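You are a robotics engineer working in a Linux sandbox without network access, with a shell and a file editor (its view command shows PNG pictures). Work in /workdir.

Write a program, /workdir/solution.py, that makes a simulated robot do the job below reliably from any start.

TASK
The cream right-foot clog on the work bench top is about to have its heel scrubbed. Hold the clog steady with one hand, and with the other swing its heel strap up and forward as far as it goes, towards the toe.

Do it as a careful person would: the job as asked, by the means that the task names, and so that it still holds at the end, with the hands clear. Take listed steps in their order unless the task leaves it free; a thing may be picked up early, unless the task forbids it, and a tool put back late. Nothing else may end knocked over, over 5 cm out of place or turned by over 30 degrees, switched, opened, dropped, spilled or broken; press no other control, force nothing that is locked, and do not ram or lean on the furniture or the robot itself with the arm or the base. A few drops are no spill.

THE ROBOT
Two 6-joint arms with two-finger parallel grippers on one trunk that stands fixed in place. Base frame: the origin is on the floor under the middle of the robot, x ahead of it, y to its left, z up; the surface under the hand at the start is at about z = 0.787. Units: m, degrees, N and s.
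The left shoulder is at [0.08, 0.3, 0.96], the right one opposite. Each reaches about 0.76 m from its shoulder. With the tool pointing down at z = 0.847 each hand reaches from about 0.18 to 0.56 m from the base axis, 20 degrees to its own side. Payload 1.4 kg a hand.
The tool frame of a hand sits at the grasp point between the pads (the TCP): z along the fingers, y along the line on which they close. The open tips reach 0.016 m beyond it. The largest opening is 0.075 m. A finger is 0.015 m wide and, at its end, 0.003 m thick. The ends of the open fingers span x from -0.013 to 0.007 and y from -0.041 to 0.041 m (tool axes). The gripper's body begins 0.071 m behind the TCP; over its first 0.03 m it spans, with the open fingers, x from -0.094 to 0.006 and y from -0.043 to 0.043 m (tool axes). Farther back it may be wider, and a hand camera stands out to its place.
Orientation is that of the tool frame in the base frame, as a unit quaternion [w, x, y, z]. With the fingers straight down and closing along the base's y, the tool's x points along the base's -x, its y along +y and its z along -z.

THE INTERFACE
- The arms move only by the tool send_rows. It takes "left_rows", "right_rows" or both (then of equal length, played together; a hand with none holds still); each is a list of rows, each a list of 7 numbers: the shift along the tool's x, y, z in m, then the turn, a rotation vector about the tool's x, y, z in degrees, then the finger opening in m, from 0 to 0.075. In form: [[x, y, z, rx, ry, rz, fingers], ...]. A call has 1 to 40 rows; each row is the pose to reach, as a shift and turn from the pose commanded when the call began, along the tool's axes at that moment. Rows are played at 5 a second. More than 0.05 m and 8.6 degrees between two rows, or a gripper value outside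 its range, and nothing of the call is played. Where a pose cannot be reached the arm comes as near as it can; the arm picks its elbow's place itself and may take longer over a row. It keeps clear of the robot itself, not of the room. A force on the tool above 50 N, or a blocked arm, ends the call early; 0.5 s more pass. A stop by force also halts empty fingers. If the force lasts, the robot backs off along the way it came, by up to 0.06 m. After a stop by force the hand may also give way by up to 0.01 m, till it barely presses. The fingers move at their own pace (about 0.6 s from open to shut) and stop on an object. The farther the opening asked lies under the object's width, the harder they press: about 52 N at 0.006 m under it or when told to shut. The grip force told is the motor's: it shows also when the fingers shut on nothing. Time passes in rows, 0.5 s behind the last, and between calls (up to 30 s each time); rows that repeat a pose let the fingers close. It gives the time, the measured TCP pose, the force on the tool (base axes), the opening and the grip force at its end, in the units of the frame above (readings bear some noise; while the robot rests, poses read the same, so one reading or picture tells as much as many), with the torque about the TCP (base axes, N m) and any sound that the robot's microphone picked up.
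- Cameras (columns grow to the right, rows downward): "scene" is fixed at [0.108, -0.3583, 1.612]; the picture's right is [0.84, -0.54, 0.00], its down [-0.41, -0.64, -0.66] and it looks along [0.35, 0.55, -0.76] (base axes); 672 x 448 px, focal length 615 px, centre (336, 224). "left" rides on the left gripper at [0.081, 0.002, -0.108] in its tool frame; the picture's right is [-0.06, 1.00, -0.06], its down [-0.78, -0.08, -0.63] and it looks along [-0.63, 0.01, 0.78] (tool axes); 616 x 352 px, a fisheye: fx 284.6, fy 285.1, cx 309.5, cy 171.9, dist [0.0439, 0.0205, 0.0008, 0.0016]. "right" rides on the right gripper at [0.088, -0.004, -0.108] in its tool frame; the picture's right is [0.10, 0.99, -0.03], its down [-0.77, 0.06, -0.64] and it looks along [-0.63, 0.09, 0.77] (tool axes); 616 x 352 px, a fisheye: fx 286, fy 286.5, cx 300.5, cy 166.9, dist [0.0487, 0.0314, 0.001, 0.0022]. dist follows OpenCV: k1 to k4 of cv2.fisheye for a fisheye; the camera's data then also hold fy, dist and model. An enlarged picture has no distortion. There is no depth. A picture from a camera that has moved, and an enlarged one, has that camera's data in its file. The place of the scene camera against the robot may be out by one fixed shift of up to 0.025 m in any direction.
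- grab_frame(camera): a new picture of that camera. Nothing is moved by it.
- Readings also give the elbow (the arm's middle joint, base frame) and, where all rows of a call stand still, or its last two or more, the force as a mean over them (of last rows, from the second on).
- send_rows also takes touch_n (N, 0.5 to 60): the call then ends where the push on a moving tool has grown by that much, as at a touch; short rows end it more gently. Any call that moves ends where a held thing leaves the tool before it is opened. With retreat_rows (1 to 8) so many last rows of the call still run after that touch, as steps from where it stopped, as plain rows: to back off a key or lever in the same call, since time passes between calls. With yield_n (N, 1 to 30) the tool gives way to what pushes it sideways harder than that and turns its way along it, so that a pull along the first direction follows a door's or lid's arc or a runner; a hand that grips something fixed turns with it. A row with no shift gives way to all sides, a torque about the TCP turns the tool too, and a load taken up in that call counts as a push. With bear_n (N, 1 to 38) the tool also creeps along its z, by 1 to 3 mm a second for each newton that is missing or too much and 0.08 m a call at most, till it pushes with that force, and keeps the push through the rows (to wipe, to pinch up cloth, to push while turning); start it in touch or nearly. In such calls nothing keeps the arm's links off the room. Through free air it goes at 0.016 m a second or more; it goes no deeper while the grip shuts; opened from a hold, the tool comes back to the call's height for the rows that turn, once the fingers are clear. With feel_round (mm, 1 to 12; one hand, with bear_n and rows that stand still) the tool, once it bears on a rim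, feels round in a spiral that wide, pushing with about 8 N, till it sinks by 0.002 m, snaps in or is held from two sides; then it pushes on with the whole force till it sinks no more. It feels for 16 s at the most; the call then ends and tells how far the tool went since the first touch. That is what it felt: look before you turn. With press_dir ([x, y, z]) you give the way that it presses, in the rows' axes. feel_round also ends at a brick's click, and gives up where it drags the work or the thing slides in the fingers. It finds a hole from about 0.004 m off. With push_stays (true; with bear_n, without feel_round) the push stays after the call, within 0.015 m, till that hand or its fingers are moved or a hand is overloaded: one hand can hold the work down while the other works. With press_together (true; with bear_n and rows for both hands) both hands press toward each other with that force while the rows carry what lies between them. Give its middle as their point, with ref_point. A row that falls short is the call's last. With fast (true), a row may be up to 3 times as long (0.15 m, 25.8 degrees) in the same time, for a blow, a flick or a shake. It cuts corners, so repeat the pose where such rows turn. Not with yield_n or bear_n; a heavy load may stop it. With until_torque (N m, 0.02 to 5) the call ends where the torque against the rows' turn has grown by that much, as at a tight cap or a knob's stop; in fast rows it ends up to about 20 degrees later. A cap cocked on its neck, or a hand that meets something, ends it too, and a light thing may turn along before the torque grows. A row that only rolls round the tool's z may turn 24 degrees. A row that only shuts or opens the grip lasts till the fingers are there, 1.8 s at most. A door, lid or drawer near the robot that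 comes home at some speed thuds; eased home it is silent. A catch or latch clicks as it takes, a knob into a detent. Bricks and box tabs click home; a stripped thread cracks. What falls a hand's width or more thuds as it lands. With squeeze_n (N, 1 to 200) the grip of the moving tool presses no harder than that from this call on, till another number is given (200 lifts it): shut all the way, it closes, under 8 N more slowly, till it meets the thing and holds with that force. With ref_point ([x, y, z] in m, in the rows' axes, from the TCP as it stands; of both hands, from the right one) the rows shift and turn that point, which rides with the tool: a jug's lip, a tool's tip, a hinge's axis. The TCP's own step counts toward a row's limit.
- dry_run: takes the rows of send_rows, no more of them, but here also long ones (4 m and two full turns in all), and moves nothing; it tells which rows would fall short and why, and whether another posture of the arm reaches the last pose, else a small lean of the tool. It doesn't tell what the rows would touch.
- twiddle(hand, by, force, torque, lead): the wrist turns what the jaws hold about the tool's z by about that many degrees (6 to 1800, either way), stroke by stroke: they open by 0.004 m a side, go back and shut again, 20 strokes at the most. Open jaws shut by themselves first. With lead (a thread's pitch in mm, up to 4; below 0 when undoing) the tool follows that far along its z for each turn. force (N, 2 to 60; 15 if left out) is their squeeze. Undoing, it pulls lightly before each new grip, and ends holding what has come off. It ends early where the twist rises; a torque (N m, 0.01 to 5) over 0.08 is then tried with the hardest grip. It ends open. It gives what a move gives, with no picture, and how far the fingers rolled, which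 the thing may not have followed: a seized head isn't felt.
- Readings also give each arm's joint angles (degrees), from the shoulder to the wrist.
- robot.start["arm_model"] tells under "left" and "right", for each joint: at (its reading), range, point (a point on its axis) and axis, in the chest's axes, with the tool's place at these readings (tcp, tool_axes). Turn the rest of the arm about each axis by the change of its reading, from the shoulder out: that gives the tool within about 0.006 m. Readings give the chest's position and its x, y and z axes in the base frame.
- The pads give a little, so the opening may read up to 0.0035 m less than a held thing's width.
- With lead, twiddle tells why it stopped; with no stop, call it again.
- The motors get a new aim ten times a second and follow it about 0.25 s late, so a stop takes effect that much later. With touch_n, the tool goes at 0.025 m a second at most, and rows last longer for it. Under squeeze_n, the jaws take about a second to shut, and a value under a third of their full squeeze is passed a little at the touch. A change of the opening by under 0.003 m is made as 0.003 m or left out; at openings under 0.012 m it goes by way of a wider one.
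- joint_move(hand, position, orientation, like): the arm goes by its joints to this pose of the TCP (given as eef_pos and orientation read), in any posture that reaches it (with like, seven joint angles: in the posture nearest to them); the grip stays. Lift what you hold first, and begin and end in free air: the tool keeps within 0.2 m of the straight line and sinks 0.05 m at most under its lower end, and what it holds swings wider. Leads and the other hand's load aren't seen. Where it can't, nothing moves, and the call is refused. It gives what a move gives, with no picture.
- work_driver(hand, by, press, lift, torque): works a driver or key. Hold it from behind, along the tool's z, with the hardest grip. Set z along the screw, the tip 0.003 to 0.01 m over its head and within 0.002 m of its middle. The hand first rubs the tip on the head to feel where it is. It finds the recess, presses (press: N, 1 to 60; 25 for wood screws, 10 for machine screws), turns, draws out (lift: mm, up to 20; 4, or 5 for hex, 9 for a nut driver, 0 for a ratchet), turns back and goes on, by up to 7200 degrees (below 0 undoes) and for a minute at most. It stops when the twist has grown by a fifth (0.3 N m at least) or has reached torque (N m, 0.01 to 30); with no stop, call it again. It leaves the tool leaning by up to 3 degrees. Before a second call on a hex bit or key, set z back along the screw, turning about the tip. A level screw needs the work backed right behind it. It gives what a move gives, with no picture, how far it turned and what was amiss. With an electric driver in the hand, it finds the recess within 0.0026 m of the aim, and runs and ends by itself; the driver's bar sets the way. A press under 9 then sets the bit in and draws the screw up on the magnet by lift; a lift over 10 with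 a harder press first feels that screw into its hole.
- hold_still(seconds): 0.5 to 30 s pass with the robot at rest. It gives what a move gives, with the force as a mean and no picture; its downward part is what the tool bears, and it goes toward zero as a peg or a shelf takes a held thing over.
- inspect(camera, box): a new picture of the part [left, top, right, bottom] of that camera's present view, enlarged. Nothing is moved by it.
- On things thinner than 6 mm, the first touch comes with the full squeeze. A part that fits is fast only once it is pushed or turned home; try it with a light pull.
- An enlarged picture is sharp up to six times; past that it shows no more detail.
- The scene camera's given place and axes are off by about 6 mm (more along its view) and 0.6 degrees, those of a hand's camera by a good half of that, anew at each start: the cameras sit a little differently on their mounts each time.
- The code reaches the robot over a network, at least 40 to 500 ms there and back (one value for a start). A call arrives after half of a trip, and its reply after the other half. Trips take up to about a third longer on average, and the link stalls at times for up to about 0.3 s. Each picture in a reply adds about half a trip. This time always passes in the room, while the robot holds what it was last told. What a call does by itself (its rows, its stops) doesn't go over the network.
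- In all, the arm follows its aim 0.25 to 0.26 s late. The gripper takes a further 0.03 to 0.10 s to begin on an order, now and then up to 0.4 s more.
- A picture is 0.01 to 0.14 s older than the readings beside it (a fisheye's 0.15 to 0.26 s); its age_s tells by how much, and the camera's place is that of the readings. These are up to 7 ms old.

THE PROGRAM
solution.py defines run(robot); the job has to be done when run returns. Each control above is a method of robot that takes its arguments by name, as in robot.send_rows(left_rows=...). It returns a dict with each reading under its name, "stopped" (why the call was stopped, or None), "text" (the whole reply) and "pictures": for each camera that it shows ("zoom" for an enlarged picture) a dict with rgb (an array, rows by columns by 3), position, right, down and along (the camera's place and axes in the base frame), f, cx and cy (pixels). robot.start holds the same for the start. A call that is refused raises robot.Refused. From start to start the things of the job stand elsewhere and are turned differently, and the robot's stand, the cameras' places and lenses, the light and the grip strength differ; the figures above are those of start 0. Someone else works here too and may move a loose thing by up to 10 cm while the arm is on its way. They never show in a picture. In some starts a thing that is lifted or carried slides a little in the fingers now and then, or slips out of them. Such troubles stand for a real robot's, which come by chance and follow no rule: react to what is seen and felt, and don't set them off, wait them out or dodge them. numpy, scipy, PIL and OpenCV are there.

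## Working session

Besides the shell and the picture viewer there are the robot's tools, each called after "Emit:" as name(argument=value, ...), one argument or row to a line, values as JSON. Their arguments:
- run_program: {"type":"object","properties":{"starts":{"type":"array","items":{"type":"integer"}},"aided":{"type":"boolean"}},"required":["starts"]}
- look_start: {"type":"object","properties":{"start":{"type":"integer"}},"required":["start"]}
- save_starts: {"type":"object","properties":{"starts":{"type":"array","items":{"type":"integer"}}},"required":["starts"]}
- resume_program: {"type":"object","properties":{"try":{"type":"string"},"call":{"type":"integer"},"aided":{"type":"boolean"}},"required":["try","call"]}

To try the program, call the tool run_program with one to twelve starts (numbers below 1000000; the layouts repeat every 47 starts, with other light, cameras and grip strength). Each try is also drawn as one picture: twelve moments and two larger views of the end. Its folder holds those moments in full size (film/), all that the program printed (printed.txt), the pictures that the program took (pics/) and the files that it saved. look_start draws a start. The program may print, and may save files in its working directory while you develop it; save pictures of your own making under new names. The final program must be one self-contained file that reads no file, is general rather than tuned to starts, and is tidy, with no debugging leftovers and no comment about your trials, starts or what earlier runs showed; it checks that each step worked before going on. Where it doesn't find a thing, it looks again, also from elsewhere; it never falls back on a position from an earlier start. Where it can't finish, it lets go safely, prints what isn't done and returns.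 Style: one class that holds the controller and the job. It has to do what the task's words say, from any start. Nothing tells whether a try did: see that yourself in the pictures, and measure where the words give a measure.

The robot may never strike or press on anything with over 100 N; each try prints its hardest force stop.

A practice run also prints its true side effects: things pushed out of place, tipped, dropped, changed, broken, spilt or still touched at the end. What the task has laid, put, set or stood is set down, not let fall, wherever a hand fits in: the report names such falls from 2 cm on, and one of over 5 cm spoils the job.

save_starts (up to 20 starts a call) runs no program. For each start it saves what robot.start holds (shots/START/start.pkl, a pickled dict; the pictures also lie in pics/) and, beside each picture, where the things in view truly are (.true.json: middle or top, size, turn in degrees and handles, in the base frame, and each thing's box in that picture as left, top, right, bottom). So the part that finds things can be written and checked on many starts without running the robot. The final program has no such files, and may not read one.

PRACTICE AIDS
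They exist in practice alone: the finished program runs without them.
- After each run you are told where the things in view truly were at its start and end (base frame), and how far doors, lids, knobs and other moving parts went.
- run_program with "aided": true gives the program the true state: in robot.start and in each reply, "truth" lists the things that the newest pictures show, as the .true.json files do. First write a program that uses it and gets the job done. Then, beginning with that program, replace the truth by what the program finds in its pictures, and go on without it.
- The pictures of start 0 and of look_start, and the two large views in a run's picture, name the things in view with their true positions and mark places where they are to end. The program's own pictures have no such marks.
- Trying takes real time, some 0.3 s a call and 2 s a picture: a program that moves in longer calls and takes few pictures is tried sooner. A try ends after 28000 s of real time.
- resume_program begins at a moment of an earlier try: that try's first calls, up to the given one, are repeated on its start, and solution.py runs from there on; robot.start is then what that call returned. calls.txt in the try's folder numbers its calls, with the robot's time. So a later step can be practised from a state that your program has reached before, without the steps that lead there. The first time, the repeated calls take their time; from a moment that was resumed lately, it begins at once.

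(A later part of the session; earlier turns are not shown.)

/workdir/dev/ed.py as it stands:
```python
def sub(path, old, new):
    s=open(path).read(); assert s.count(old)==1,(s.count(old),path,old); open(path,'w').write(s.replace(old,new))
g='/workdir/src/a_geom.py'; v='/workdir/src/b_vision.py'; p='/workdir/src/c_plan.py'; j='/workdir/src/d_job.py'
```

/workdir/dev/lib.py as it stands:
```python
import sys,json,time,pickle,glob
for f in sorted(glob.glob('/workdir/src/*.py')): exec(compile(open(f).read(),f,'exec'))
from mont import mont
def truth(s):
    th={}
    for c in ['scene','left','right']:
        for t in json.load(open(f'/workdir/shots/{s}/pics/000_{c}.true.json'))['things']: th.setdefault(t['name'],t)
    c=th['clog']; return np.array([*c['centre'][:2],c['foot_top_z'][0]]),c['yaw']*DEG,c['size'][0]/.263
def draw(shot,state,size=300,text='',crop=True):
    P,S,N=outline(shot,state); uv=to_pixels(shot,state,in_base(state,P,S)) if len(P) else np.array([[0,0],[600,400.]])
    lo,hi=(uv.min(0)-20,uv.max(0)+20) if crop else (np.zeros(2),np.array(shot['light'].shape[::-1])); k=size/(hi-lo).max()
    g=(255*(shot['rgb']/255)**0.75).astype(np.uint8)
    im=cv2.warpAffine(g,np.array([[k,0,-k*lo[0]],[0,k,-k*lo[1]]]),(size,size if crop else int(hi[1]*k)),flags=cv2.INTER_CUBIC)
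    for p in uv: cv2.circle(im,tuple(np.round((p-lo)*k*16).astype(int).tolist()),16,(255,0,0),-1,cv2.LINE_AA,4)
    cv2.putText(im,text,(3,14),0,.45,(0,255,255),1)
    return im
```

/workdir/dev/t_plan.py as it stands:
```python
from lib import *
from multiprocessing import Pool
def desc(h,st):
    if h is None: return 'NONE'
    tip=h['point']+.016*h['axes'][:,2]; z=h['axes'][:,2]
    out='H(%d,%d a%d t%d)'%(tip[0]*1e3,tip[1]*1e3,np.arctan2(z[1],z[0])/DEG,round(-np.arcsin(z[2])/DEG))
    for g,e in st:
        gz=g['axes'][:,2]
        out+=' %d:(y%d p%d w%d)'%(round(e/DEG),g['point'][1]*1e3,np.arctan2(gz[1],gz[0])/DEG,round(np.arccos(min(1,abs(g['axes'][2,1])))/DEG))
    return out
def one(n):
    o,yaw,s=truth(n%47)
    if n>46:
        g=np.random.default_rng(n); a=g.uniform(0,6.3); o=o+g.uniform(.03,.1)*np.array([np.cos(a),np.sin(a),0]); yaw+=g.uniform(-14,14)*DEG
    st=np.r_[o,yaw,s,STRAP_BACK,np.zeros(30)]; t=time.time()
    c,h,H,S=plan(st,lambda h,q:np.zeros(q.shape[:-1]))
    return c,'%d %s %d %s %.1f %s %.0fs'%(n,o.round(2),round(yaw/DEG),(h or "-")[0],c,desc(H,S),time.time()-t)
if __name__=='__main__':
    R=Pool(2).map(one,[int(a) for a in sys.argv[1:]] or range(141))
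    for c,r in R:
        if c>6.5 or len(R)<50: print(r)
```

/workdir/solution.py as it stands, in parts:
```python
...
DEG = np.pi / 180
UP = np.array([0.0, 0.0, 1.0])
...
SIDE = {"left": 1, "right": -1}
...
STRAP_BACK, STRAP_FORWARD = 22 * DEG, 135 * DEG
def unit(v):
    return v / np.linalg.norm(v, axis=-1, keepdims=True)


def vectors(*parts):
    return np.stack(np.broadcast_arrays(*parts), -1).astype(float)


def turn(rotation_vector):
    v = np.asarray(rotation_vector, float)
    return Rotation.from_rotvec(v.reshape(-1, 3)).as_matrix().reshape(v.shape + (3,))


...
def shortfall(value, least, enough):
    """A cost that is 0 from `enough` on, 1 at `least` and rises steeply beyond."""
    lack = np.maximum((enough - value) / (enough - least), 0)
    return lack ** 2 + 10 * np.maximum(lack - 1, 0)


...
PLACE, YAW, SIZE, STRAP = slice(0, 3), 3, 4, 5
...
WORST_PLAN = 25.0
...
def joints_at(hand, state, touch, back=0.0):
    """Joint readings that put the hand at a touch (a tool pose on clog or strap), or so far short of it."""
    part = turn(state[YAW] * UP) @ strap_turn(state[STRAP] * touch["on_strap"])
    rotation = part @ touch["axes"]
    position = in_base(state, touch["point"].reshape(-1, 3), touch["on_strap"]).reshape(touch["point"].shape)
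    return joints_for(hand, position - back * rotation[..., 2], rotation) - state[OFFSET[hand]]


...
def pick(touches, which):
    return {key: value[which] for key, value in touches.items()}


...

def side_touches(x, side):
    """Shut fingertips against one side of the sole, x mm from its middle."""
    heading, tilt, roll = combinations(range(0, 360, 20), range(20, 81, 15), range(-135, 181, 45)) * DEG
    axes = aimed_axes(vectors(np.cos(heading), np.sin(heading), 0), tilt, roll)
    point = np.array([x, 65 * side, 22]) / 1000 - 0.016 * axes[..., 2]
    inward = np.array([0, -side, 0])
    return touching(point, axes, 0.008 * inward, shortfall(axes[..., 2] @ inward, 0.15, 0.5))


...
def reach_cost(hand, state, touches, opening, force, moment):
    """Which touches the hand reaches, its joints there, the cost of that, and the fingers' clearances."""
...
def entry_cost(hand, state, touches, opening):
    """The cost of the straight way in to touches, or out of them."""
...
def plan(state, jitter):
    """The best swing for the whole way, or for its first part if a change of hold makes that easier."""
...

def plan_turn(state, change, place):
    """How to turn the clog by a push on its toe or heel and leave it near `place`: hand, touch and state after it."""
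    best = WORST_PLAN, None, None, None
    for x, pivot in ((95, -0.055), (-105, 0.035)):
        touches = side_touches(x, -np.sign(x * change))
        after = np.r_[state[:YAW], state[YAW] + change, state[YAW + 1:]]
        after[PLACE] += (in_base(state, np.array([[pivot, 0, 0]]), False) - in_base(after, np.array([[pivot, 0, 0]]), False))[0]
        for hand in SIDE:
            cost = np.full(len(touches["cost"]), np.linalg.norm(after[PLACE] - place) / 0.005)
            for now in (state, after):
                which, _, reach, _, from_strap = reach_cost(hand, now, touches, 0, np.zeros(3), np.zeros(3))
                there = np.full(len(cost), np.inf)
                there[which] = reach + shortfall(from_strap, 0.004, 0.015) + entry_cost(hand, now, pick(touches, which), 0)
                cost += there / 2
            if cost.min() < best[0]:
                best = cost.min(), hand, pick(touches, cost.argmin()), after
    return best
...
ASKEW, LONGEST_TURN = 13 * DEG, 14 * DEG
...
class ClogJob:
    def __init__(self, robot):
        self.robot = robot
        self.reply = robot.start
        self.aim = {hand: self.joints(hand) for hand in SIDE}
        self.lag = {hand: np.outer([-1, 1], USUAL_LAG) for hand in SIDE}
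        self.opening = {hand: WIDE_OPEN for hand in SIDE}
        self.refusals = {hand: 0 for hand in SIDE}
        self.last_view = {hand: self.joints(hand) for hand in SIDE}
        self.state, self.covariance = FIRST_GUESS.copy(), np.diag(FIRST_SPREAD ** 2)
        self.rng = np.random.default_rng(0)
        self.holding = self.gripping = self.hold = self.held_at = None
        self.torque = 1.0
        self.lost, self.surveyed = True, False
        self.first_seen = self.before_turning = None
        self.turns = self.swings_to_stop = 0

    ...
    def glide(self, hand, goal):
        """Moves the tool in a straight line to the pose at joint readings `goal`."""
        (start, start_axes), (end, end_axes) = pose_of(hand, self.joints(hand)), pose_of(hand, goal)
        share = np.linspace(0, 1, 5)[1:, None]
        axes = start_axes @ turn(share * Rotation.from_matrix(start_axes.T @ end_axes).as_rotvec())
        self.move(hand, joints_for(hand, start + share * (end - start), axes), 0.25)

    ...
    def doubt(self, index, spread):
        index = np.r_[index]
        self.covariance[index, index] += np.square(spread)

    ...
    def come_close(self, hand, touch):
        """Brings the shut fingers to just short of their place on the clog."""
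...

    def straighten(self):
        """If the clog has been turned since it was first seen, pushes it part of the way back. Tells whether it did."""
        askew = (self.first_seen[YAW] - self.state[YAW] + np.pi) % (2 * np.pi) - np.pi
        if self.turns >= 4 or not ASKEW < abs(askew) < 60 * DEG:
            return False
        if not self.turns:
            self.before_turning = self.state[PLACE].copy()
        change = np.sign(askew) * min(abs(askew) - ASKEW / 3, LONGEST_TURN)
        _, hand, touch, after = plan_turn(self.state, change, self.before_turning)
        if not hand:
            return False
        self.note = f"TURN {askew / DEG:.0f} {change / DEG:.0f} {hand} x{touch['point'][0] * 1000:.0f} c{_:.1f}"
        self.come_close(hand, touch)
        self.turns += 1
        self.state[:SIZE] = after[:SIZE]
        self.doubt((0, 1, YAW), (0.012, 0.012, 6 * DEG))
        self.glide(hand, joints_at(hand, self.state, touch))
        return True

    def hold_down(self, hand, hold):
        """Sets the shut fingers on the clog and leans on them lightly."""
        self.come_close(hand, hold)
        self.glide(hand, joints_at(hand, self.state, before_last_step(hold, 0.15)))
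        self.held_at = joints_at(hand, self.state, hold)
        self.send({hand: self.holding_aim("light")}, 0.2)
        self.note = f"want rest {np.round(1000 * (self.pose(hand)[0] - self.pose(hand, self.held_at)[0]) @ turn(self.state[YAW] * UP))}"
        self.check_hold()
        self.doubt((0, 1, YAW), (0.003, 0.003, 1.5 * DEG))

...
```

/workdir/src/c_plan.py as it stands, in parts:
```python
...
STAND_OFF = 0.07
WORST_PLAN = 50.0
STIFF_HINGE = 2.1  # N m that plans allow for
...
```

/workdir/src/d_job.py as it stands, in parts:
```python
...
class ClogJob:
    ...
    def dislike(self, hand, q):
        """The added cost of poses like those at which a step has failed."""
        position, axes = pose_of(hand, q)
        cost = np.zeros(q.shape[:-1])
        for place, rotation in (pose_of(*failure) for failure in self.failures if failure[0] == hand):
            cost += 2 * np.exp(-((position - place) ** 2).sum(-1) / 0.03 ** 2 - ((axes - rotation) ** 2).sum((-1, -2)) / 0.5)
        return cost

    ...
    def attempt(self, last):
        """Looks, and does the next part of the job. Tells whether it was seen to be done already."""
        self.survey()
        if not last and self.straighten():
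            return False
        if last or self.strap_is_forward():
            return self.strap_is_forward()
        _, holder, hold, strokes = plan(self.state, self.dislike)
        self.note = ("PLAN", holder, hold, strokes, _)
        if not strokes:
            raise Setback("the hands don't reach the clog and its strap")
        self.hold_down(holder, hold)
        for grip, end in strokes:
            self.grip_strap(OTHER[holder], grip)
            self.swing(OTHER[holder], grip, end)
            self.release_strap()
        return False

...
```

```bash
cd /workdir/dev; python3 - <<'E'
from ed import *
sub(p,'''def side_touches(x, side):
    """Shut fingertips against one side of the sole, x mm from its middle."""
''','''def sole_touches(x, inward):
    """Shut fingertips against the sole's wall, pushing along `inward` through the point x of its long axis."""
''')
sub(p,'''    point = np.array([x, 65 * side, 22]) / 1000 - 0.016 * axes[..., 2]
    inward = np.array([0, -side, 0])
''','''    point = [x, 0, 0.024] - inward * [0.165, 0.075, 0] - 0.016 * axes[..., 2]
''')
s=open(p).read(); s=s[:s.index('def plan_turn')]+'''def turning_pushes(state, change, place):
    """Pushes on toe or heel that turn the clog: touches, the state after, and the cost of leaving it off `place`."""
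    for x, pivot in ((0.095, -0.055), (-0.105, 0.035)):
        after = state.copy()
        after[YAW] += change
        after[PLACE] += pivot * state[SIZE] * (turn(state[YAW] * UP) - turn(after[YAW] * UP))[:, 0]
        yield sole_touches(x, vectors(0, np.sign(x * change), 0)), after, np.linalg.norm(after[PLACE] - place) / 0.005


def nearing_pushes(state):
    """Pushes that slide the clog a little toward the shoulder that is farther from it, in the same form."""
    toward = unit(vectors(0.08 - state[0], -0.3 * np.sign(state[1]) - state[1], 0))
    for inward in vectors([1, -1, 0, 0], [0, 0, 1, -1], 0):
        after, way = state.copy(), turn(state[YAW] * UP) @ inward
        after[PLACE] += 0.033 * way
        if way @ toward > 0.4:
            yield sole_touches(-0.012, inward), after, 10 * (1 - way @ toward)


def plan_push(state, pushes, dislike):
    """The cheapest of these pushes: cost, hand, touch and the state after it."""
    best = WORST_PLAN, None, None, None
    for touches, after, basic_cost in pushes:
        for hand in SIDE:
            cost = basic_cost + dislike(hand, joints_at(hand, state, touches))
            for now in (state, after):
                which, _, reach, _, from_strap = reach_cost(hand, now, touches, 0, np.zeros(3), np.zeros(3))
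                there = np.full(len(cost), np.inf)
                there[which] = reach + shortfall(from_strap, 0.004, 0.015) + entry_cost(hand, now, pick(touches, which), 0)
                cost += there / 2
            if cost.min() < best[0]:
                best = cost.min(), hand, pick(touches, cost.argmin()), after
    return best
'''
open(p,'w').write(s)
s=open(j).read(); a,b=s.index('    def straighten'),s.index('    def hold_down')
s=s[:a]+'''    def push_clog(self, pushes):
        """Carries out the best of these pushes, and tells whether there was one."""
        _, hand, touch, after = plan_push(self.state, pushes, self.dislike)
        if hand:
            self.note = f"PUSH {(after[YAW] - self.state[YAW]) / DEG:.0f} {hand[0]} x{touch['point'][0] * 1000:.0f} c{_:.1f}"
            self.come_close(hand, touch)
            self.state[:SIZE] = after[:SIZE]
            self.doubt((0, 1, YAW), (0.012, 0.012, 6 * DEG))
            self.glide(hand, joints_at(hand, self.state, touch))
        return bool(hand)

    def straighten(self):
        """If the clog has been turned since it was first seen, pushes it part of the way back. Tells whether it did."""
        askew = (self.first_seen[YAW] - self.state[YAW] + np.pi) % (2 * np.pi) - np.pi
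        if self.turns >= 5 or not ASKEW < abs(askew) < 60 * DEG:
            return False
        if not self.turns:
            self.before_turning = self.state[PLACE].copy()
        change = np.sign(askew) * min(abs(askew) - ASKEW / 3, LONGEST_TURN)
        pushed = self.push_clog(turning_pushes(self.state, change, self.before_turning))
        self.turns += pushed
        return pushed

'''+s[b:]
open(j,'w').write(s)
sub(j,'''        _, holder, hold, strokes = plan(self.state, self.dislike)
        self.note = ("PLAN", holder, hold, strokes, _)
''','''        cost, holder, hold, strokes = plan(self.state, self.dislike)
        self.note = ("PLAN", holder or "-", hold, strokes, cost)
        if cost > POOR_PLAN and not self.brought_nearer and self.push_clog(nearing_pushes(self.state)):
            self.brought_nearer = True
            return False
''')
sub(j,'self.lost, self.surveyed = True, False','self.lost, self.surveyed, self.brought_nearer = True, False, False')
sub(p,'WORST_PLAN = 50.0','POOR_PLAN, WORST_PLAN = 20.0, 50.0')
E
cat > t_near.py <<'E'
from lib import *
from t_plan import desc
Z=lambda h,q:np.zeros(q.shape[:-1])
for n in map(int,sys.argv[1:]):
    o,yaw,s=truth(n%47)
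    g=np.random.default_rng(n); a=g.uniform(0,6.3); o=o+g.uniform(.03,.1)*np.array([np.cos(a),np.sin(a),0]); yaw+=g.uniform(-14,14)*DEG
    st=np.r_[o,yaw,s,STRAP_BACK,np.zeros(30)]
    c,h,t,a=plan_push(st,nearing_pushes(st),Z); print(n,round(c,1),h,t and t['point'].round(3),end=' -> ')
    if h: c,h,H,S=plan(a,Z); print(round(c,1),h,desc(H,S))
E
python3 t_near.py 66 79 102 126; cd ..; cat src/*.py dev/wrap.py > solution.py
```

```text
66 50.0 None None -> 79 2.8 right [-0.018 -0.064  0.039] -> 7.0 right H(-112,0 a0 t18) 78:(y37 p-87 w10) 135:(y27 p-89 w10)
102 50.0 None None -> 126 1.9 right [-0.022 -0.057  0.033] -> 11.4 left H(-109,7 a-40 t18) 78:(y-44 p22 w10) 107:(y29 p-60 w20) 135:(y34 p-87 w30)
```

Emit:
run_program(
  starts=[40,55,60,66,68,77,79,86,87,95,102,113],
  aided=true,
)

```text
start 40: the program ran to its end; ended at 365 s after 196 calls; force stops 0; side effects: none; picture: runs/030_start40/film.png
truly, at the start (base frame, m): clog middle [0.563, 0.044, 0.785], turned 164.0 degrees; right heel strap middle [0.638, 0.025, 0.811], turned to 22.0 degrees (shut 8.0, open 135.0)
truly, at the end (base frame, m): clog middle [0.509, -0.01, 0.785], turned 172.0 degrees; right heel strap middle [0.492, -0.006, 0.83], turned to 135.0 degrees (shut 8.0, open 135.0)
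truly, parts that move: right heel strap turns from 8 (shut) to 135 (open) degrees: 22 at the start, 22 to 135 on the way, 135 at the end; brush drawer slides from 0 (shut) to 331 (open) mm: 0 at the start, 0 to 0 on the way, 0 at the end; polish drawer slides from 0 (shut) to 331 (open) mm: 0 at the start, 0 to 0 on the way, 0 at the end
Setback: the clog isn't seen where it was
Setback: the left hand doesn't get to its place
Setback: the left hand doesn't get to its place
The heel strap is right forward.

start 55: the program ran to its end; ended at 151 s after 94 calls; force stops 0; side effects: none; picture: runs/030_start55/film.png
truly, at the start (base frame, m): clog middle [0.665, 0.152, 0.693], turned 99.0 degrees; right heel strap middle [0.678, 0.08, 0.718], turned to 22.0 degrees (shut 8.0, open 135.0)
truly, at the end (base frame, m): clog middle [0.67, 0.154, 0.693], turned 106.0 degrees; right heel strap middle [0.668, 0.171, 0.737], turned to 135.0 degrees (shut 8.0, open 135.0)
truly, parts that move: right heel strap turns from 8 (shut) to 135 (open) degrees: 22 at the start, 22 to 135 on the way, 135 at the end; brush drawer slides from 0 (shut) to 313 (open) mm: 0 at the start, 0 to 0 on the way, 0 at the end; polish drawer slides from 0 (shut) to 313 (open) mm: 0 at the start, 0 to 0 on the way, 0 at the end; flip lid turns from 0 (shut) to 175 (open) degrees: 172 at the start, 172 to 172 on the way, 172 at the end
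The heel strap is right forward.

start 60: the program ran to its end; ended at 160 s after 105 calls; force stops 0; side effects: none; picture: runs/030_start60/film.png
truly, at the start (base frame, m): clog middle [0.613, 0.154, 0.773], turned 146.0 degrees; right heel strap middle [0.676, 0.114, 0.799], turned to 22.0 degrees (shut 8.0, open 135.0)
truly, at the end (base frame, m): clog middle [0.656, 0.207, 0.773], turned 143.0 degrees; right heel strap middle [0.717, 0.164, 0.799], turned to 22.0 degrees (shut 8.0, open 135.0)
truly, parts that move: right heel strap turns from 8 (shut) to 135 (open) degrees: 22 at the start, 22 to 22 on the way, 22 at the end; polish drawer slides from 0 (shut) to 321 (open) mm: 0 at the start, 0 to 0 on the way, 0 at the end; brush drawer slides from 0 (shut) to 321 (open) mm: 0 at the start, 0 to 0 on the way, 0 at the end; flip lid turns from 0 (shut) to 175 (open) degrees: 172 at the start, 172 to 172 on the way, 172 at the end
Setback: the clog isn't seen where it was
Setback: the hands don't reach the clog and its strap
Setback: the hands don't reach the clog and its strap
Setback: the hands don't reach the clog and its strap
Setback: the hands don't reach the clog and its strap
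Setback: the hands don't reach the clog and its strap
Setback: the hands don't reach the clog and its strap
Setback: the hands don't reach the clog and its strap
Setback: the hands don't reach the clog and its strap
Setback: the hands don't reach the clog and its strap
Setback: the hands don't reach the clog and its strap
Setback: the hands don't reach the clog and its strap
Setback: the hands don't reach the clog and its strap
Not done: the heel strap isn't seen to be right forward.

start 66: the program ran to its end; ended at 149 s after 93 calls; force stops 0; side effects: none; picture: runs/030_start66/film.png
truly, at the start (base frame, m): clog middle [0.671, -0.143, 0.78], turned -113.0 degrees; right heel strap middle [0.699, -0.071, 0.806], turned to 22.0 degrees (shut 8.0, open 135.0); polish drawer middle [0.553, -0.184, 0.623], slid to 0.0 (shut 0.0, open 0.33)
truly, at the end (base frame, m): clog middle [0.629, -0.207, 0.78], turned -121.0 degrees; right heel strap middle [0.618, -0.221, 0.825], turned to 135.0 degrees (shut 8.0, open 135.0)
truly, parts that move: right heel strap turns from 8 (shut) to 135 (open) degrees: 22 at the start, 21.8 to 135 on the way, 135 at the end; polish drawer slides from 0 (shut) to 330 (open) mm: 0 at the start, 0 to 0 on the way, 0 at the end
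Setback: the clog isn't seen where it was
The heel strap is right forward.

start 68: the program ran to its end; ended at 113 s after 70 calls; force stops 0; side effects: none; picture: runs/030_start68/film.png
truly, at the start (base frame, m): clog middle [0.711, 0.011, 0.7], turned 30.0 degrees; right heel strap middle [0.645, -0.029, 0.727], turned to 22.0 degrees (shut 8.0, open 135.0)
truly, at the end (base frame, m): clog middle [0.713, 0.011, 0.7], turned 31.0 degrees; right heel strap middle [0.729, 0.019, 0.746], turned to 135.0 degrees (shut 8.0, open 135.0)
truly, parts that move: right heel strap turns from 8 (shut) to 135 (open) degrees: 22 at the start, 22 to 135 on the way, 135 at the end; flip lid turns from 0 (shut) to 175 (open) degrees: 172 at the start, 172 to 172 on the way, 172 at the end
The heel strap is right forward.

start 77: the program ran to its end; ended at 178 s after 125 calls; force stops 0; side effects: none; picture: runs/030_start77/film.png
truly, at the start (base frame, m): clog middle [0.574, 0.123, 0.852], turned -171.0 degrees; right heel strap middle [0.655, 0.138, 0.88], turned to 22.0 degrees (shut 8.0, open 135.0); polish drawer middle [0.524, -0.256, 0.681], slid to 0.0 (shut 0.0, open 0.354); brush drawer middle [0.567, 0.318, 0.681], slid to 0.0273 (shut 0.0, open 0.354)
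truly, at the end (base frame, m): clog middle [0.578, 0.122, 0.852], turned -170.0 degrees; right heel strap middle [0.559, 0.121, 0.901], turned to 135.0 degrees (shut 8.0, open 135.0)
truly, parts that move: right heel strap turns from 8 (shut) to 135 (open) degrees: 22 at the start, 22 to 135 on the way, 135 at the end; polish drawer slides from 0 (shut) to 354 (open) mm: 0 at the start, 0 to 0 on the way, 0 at the end; brush drawer slides from 0 (shut) to 354 (open) mm: 27.3 at the start, 27.3 to 27.3 on the way, 27.3 at the end
The heel strap is right forward.

start 79: the program ran to its end; ended at 137 s after 90 calls; force stops 0; side effects: none; picture: runs/030_start79/film.png
truly, at the start (base frame, m): clog middle [0.514, -0.332, 0.801], turned 24.0 degrees; right heel strap middle [0.444, -0.365, 0.828], turned to 22.0 degrees (shut 8.0, open 135.0); brush drawer middle [0.499, 0.326, 0.641], slid to 0.0 (shut 0.0, open 0.33)
truly, at the end (base frame, m): clog middle [0.515, -0.332, 0.801], turned 22.0 degrees; right heel strap middle [0.532, -0.327, 0.847], turned to 135.0 degrees (shut 8.0, open 135.0)
truly, parts that move: right heel strap turns from 8 (shut) to 135 (open) degrees: 22 at the start, 22 to 135 on the way, 135 at the end; brush drawer slides from 0 (shut) to 330 (open) mm: 0 at the start, 0 to 0 on the way, 0 at the end; polish drawer slides from 0 (shut) to 330 (open) mm: 0 at the start, 0 to 0 on the way, 0 at the end
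The heel strap is right forward.

start 86: the program ran to its end; ended at 217 s after 119 calls; force stops 0; side effects: none; picture: runs/030_start86/film.png
truly, at the start (base frame, m): clog middle [0.545, -0.131, 0.744], turned 166.0 degrees; right heel strap middle [0.617, -0.147, 0.769], turned to 22.0 degrees (shut 8.0, open 135.0); polish drawer middle [0.567, -0.249, 0.591], slid to 0.0 (shut 0.0, open 0.316)
truly, at the end (base frame, m): clog middle [0.563, -0.039, 0.744], turned 156.0 degrees; right heel strap middle [0.549, -0.03, 0.787], turned to 134.9 degrees (shut 8.0, open 135.0)
truly, parts that move: right heel strap turns from 8 (shut) to 135 (open) degrees: 22 at the start, 21.4 to 135 on the way, 134.9 at the end; polish drawer slides from 0 (shut) to 316 (open) mm: 0 at the start, 0 to 0 on the way, 0 at the end; brush drawer slides from 0 (shut) to 316 (open) mm: 44.4 at the start, 44.4 to 44.4 on the way, 44.4 at the end
Setback: the clog isn't seen where it was
The heel strap is right forward.

start 87: the program ran to its end; ended at 253 s after 135 calls; force stops 0; side effects: none; picture: runs/030_start87/film.png
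truly, at the start (base frame, m): clog middle [0.563, 0.044, 0.785], turned 164.0 degrees; right heel strap middle [0.638, 0.025, 0.811], turned to 22.0 degrees (shut 8.0, open 135.0)
truly, at the end (base frame, m): clog middle [0.608, 0.1, 0.785], turned 155.0 degrees; right heel strap middle [0.593, 0.11, 0.83], turned to 135.0 degrees (shut 8.0, open 135.0)
truly, parts that move: right heel strap turns from 8 (shut) to 135 (open) degrees: 22 at the start, 21.7 to 135 on the way, 135 at the end; brush drawer slides from 0 (shut) to 331 (open) mm: 0 at the start, 0 to 0 on the way, 0 at the end; polish drawer slides from 0 (shut) to 331 (open) mm: 0 at the start, 0 to 0 on the way, 0 at the end
Setback: the clog isn't seen where it was
The heel strap is right forward.

start 95: the program ran to its end; ended at 116 s after 75 calls; force stops 0; side effects: none; picture: runs/030_start95/film.png
truly, at the start (base frame, m): clog middle [0.756, -0.116, 0.778], turned -71.0 degrees; right heel strap middle [0.73, -0.047, 0.803], turned to 22.0 degrees (shut 8.0, open 135.0)
truly, at the end (base frame, m): clog middle [0.749, -0.045, 0.778], turned -71.0 degrees; right heel strap middle [0.753, -0.061, 0.822], turned to 135.0 degrees (shut 8.0, open 135.0)
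truly, parts that move: right heel strap turns from 8 (shut) to 135 (open) degrees: 22 at the start, 22 to 135 on the way, 135 at the end; polish drawer slides from 0 (shut) to 318 (open) mm: 0 at the start, 0 to 0 on the way, 0 at the end; brush drawer slides from 0 (shut) to 318 (open) mm: 0 at the start, 0 to 0 on the way, 0 at the end; flip lid turns from 0 (shut) to 175 (open) degrees: 172 at the start, 172 to 172 on the way, 172 at the end
The heel strap is right forward.

start 102: the program ran to its end; ended at 189 s after 134 calls; force stops 0; side effects: none; picture: runs/030_start102/film.png
truly, at the start (base frame, m): clog middle [0.665, 0.152, 0.693], turned 99.0 degrees; right heel strap middle [0.678, 0.08, 0.718], turned to 22.0 degrees (shut 8.0, open 135.0)
truly, at the end (base frame, m): clog middle [0.746, 0.126, 0.693], turned 88.0 degrees; right heel strap middle [0.747, 0.094, 0.752], turned to 80.3 degrees (shut 8.0, open 135.0)
truly, parts that move: right heel strap turns from 8 (shut) to 135 (open) degrees: 22 at the start, 22 to 80.3 on the way, 80.3 at the end; polish drawer slides from 0 (shut) to 313 (open) mm: 0 at the start, 0 to 0 on the way, 0 at the end; brush drawer slides from 0 (shut) to 313 (open) mm: 0 at the start, 0 to 0 on the way, 0 at the end; flip lid turns from 0 (shut) to 175 (open) degrees: 172 at the start, 172 to 172 on the way, 172 at the end
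Setback: the clog isn't seen where it was
Setback: the clog isn't seen where it was
Setback: the hands don't reach the clog and its strap
Setback: the hands don't reach the clog and its strap
Setback: the hands don't reach the clog and its strap
Setback: the hands don't reach the clog and its strap
Setback: the hands don't reach the clog and its strap
Setback: the hands don't reach the clog and its strap
Setback: the hands don't reach the clog and its strap
Setback: the hands don't reach the clog and its strap
Setback: the hands don't reach the clog and its strap
Setback: the hands don't reach the clog and its strap
Setback: the hands don't reach the clog and its strap
Not done: the heel strap isn't seen to be right forward.

start 113: the program ran to its end; ended at 163 s after 91 calls; force stops 0; side effects: none; picture: runs/030_start113/film.png
truly, at the start (base frame, m): clog middle [0.671, -0.143, 0.78], turned -113.0 degrees; right heel strap middle [0.699, -0.071, 0.806], turned to 22.0 degrees (shut 8.0, open 135.0); polish drawer middle [0.553, -0.184, 0.623], slid to 0.0 (shut 0.0, open 0.33)
truly, at the end (base frame, m): clog middle [0.648, -0.212, 0.78], turned -107.0 degrees; right heel strap middle [0.641, -0.228, 0.825], turned to 135.0 degrees (shut 8.0, open 135.0)
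truly, parts that move: right heel strap turns from 8 (shut) to 135 (open) degrees: 22 at the start, 21.8 to 135 on the way, 135 at the end; polish drawer slides from 0 (shut) to 330 (open) mm: 0 at the start, 0 to 0 on the way, 0 at the end
The heel strap is right forward.
```

```bash
cd /workdir && python3 dev/sum.py $(ls -dv runs/030_*)
```

```text
40: l 5.1 H(4,0 a180 t50) 80:(y37 p-87 w10) (7 travel MOVED 72 21) (8 BADLOOK right 0.13) <8 clog isn't seen where it was> <13 PUSH -15 l x-98 c1.7> (24 glide MOVED 10 -14) l 4.5 H(4,0 a180 t50) 80:(y34 p-84 w10) [s84 tilt0 mv0 yw1 tq1.0 F11 g20-21] r 1.9 H(-115,7 a-102 t26) 109:(y-41 p73 w10) 135:(y-34 p70 w10) [s113 tilt1 mv1 yw2 tq0.8 F8 g19-19] <115 left hand doesn't get to its place> r 1.4 H(-115,7 a-102 t26) 135:(y-30 p54 w10) <146 left hand doesn't  | fit0.61 T1.3 est134 true135 n196 364s
55: l 9.6 H(4,0 a-160 t35) 80:(y38 p-77 w0) (40 release_strap MOVED 4 5) [s76 tilt0 mv1 yw0 tq2.0 F17 g19-23] r 7.2 H(-109,7 a-40 t18) 135:(y28 p-69 w10) [s135 tilt4 mv3 yw4 tq2.2 F14 g20-22] | fit0.71 T2.5 est136 true135 n94 151s
60: l 5.9 H(4,0 a180 t50) 65:(y37 p-87 w10) 80:(y38 p-77 w0) (12 glide MOVED 80 -13) (13 BADLOOK left 0.04) <13 clog isn't seen where it was> <20 PUSH 10 l x-97 c2.1> (31 glide MOVED 5 6) - 50.0 NONE <37 PUSH 0 l x0 c1.5> (49 glide MOVED 17 4) - 50.0 NONE <55 hands don't reach clog and its strap> - 50.0 NONE <59 hands don't reach clog and its strap> - 50.0 NONE <63 hands don't reach clog and its strap> - 50.0 NONE <67 hands don't reach clog and its strap>  | fit0.60 T0.0 est21 true22 n105 159s
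66: r 4.4 H(4,0 a140 t50) 80:(y-40 p83 w0) [s84 tilt0 mv0 yw0 tq0.8 F13 g20-20] r 2.5 H(35,0 a180 t20) 135:(y-35 p90 w10) [s135 tilt0 mv1 yw0 tq0.8 F26 g20-20] (84 back_off MOVED 67 0) (85 travel MOVED 19 -8) (86 BADLOOK right 0.38) <86 clog isn't seen where it was> | fit0.78 T1.0 est134 true135 n93 148s
68: r 7.5 H(-111,-4 a20 t18) 93:(y35 p-64 w0) 135:(y27 p-91 w20) [s92 tilt0 mv2 yw1 tq0.6 F12 g20-20] [s135 tilt0 mv2 yw1 tq1.1 F13 g19-20] | fit0.71 T0.3 est138 true135 n70 113s
77: r 8.8 H(4,0 a180 t35) 65:(y-42 p94 w30) 80:(y-43 p82 w10) [s61 tilt1 mv2 yw2 tq2.3 F13 g17-18] [s80 tilt0 mv1 yw1 tq2.2 F14 g20-20] l 3.1 H(-108,-13 a114 t18) 108:(y34 p-85 w20) 135:(y27 p-79 w0) [s113 tilt0 mv2 yw1 tq2.1 F16 g21-21] [s135 tilt1 mv1 yw1 tq2.0 F13 g22-23] | fit0.71 T1.8 est137 true135 n125 177s
79: r 5.3 H(4,0 a40 t65) 55:(y38 p-77 w0) [s58 tilt0 mv1 yw1 tq0.2 F12 g19-19] r 1.8 H(-112,0 a0 t26) 135:(y27 p-89 w10) [s135 tilt2 mv2 yw1 tq0.4 F14 g20-20] | fit0.50 T0.3 est137 true135 n90 137s
86: l 6.8 H(4,0 a160 t50) 80:(y34 p-85 w20) (11 glide MOVED 84 -17) (12 BADLOOK left 0.08) <12 clog isn't seen where it was> <19 PUSH 12 r x-103 c1.4> (30 glide MOVED 6 9) l 6.6 H(4,0 a180 t50) 80:(y33 p-84 w0) [s84 tilt0 mv0 yw0 tq0.4 F11 g19-19] l 3.8 H(44,0 a140 t35) 135:(y28 p-70 w20) [s135 tilt0 mv0 yw0 tq0.4 F15 g19-19] | fit0.64 T0.5 est133 true135 n119 216s
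87: l 5.6 H(4,0 a180 t50) 65:(y37 p-87 w10) 80:(y38 p-77 w0) (11 glide MOVED 60 -21) (12 BADLOOK left 0.10) <12 clog isn't seen where it was> <19 PUSH 15 r x-98 c1.7> (30 glide MOVED 8 13) l 6.8 H(4,0 a180 t50) 51:(y37 p-98 w20) 80:(y38 p-77 w10) [s55 tilt0 mv0 yw0 tq0.8 F11 g18-18] [s82 tilt0 mv1 yw0 tq0.7 F9 g18-18] l 3.0 H(44,0 a160 t20) 135:(y27 p-79 w10) [s135 tilt0 mv0 yw0 tq0.7 F18 g20-20] | fit0.84 T1.0 est133 true135 n135 252s
95: l 10.0 H(-109,-7 a40 t18) 65:(y-43 p82 w30) 135:(y-29 p74 w10) (28 set_fingers MOVED 5 1) [s63 tilt4 mv1 yw3 tq0.9 F7 g15-16] [s135 tilt3 mv1 yw1 tq1.0 F14 g20-20] (72 travel MOVED 68 0) | fit0.61 T0.6 est134 true135 n75 116s
102: l 6.7 H(4,0 a-160 t50) 80:(y35 p-64 w10) [s80 tilt2 mv2 yw1 tq1.9 F22 g19-21] r 6.4 H(-118,0 a-85 t34) 135:(y21 p-44 w0) (50 travel MOVED 77 -9) (51 BADLOOK left 0.06) <51 clog isn't seen where it was> - 50.0 NONE <56 PUSH 0 l x142 c4.7> (65 BADLOOK left 0.00) <65 clog isn't seen where it was> - 50.0 NONE <72 PUSH 0 l x142 c4.9> (82 glide MOVED 21 -2) - 50.0 NONE <88 hands don't reach clog and its strap> - 50.0 NONE <92 hands don't reach clog and its  | fit0.82 T2.5 est79 true80 n134 189s
113: r 4.9 H(4,0 a140 t50) 80:(y-40 p83 w0) [s81 tilt0 mv1 yw1 tq0.8 F18 g20-20] r 2.7 H(35,0 a180 t20) 135:(y-35 p90 w10) [s135 tilt1 mv2 yw3 tq0.9 F20 g20-20] (85 back_off MOVED 47 3) (86 travel MOVED 26 1) | fit0.73 T0.5 est133 true135 n91 162s
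```

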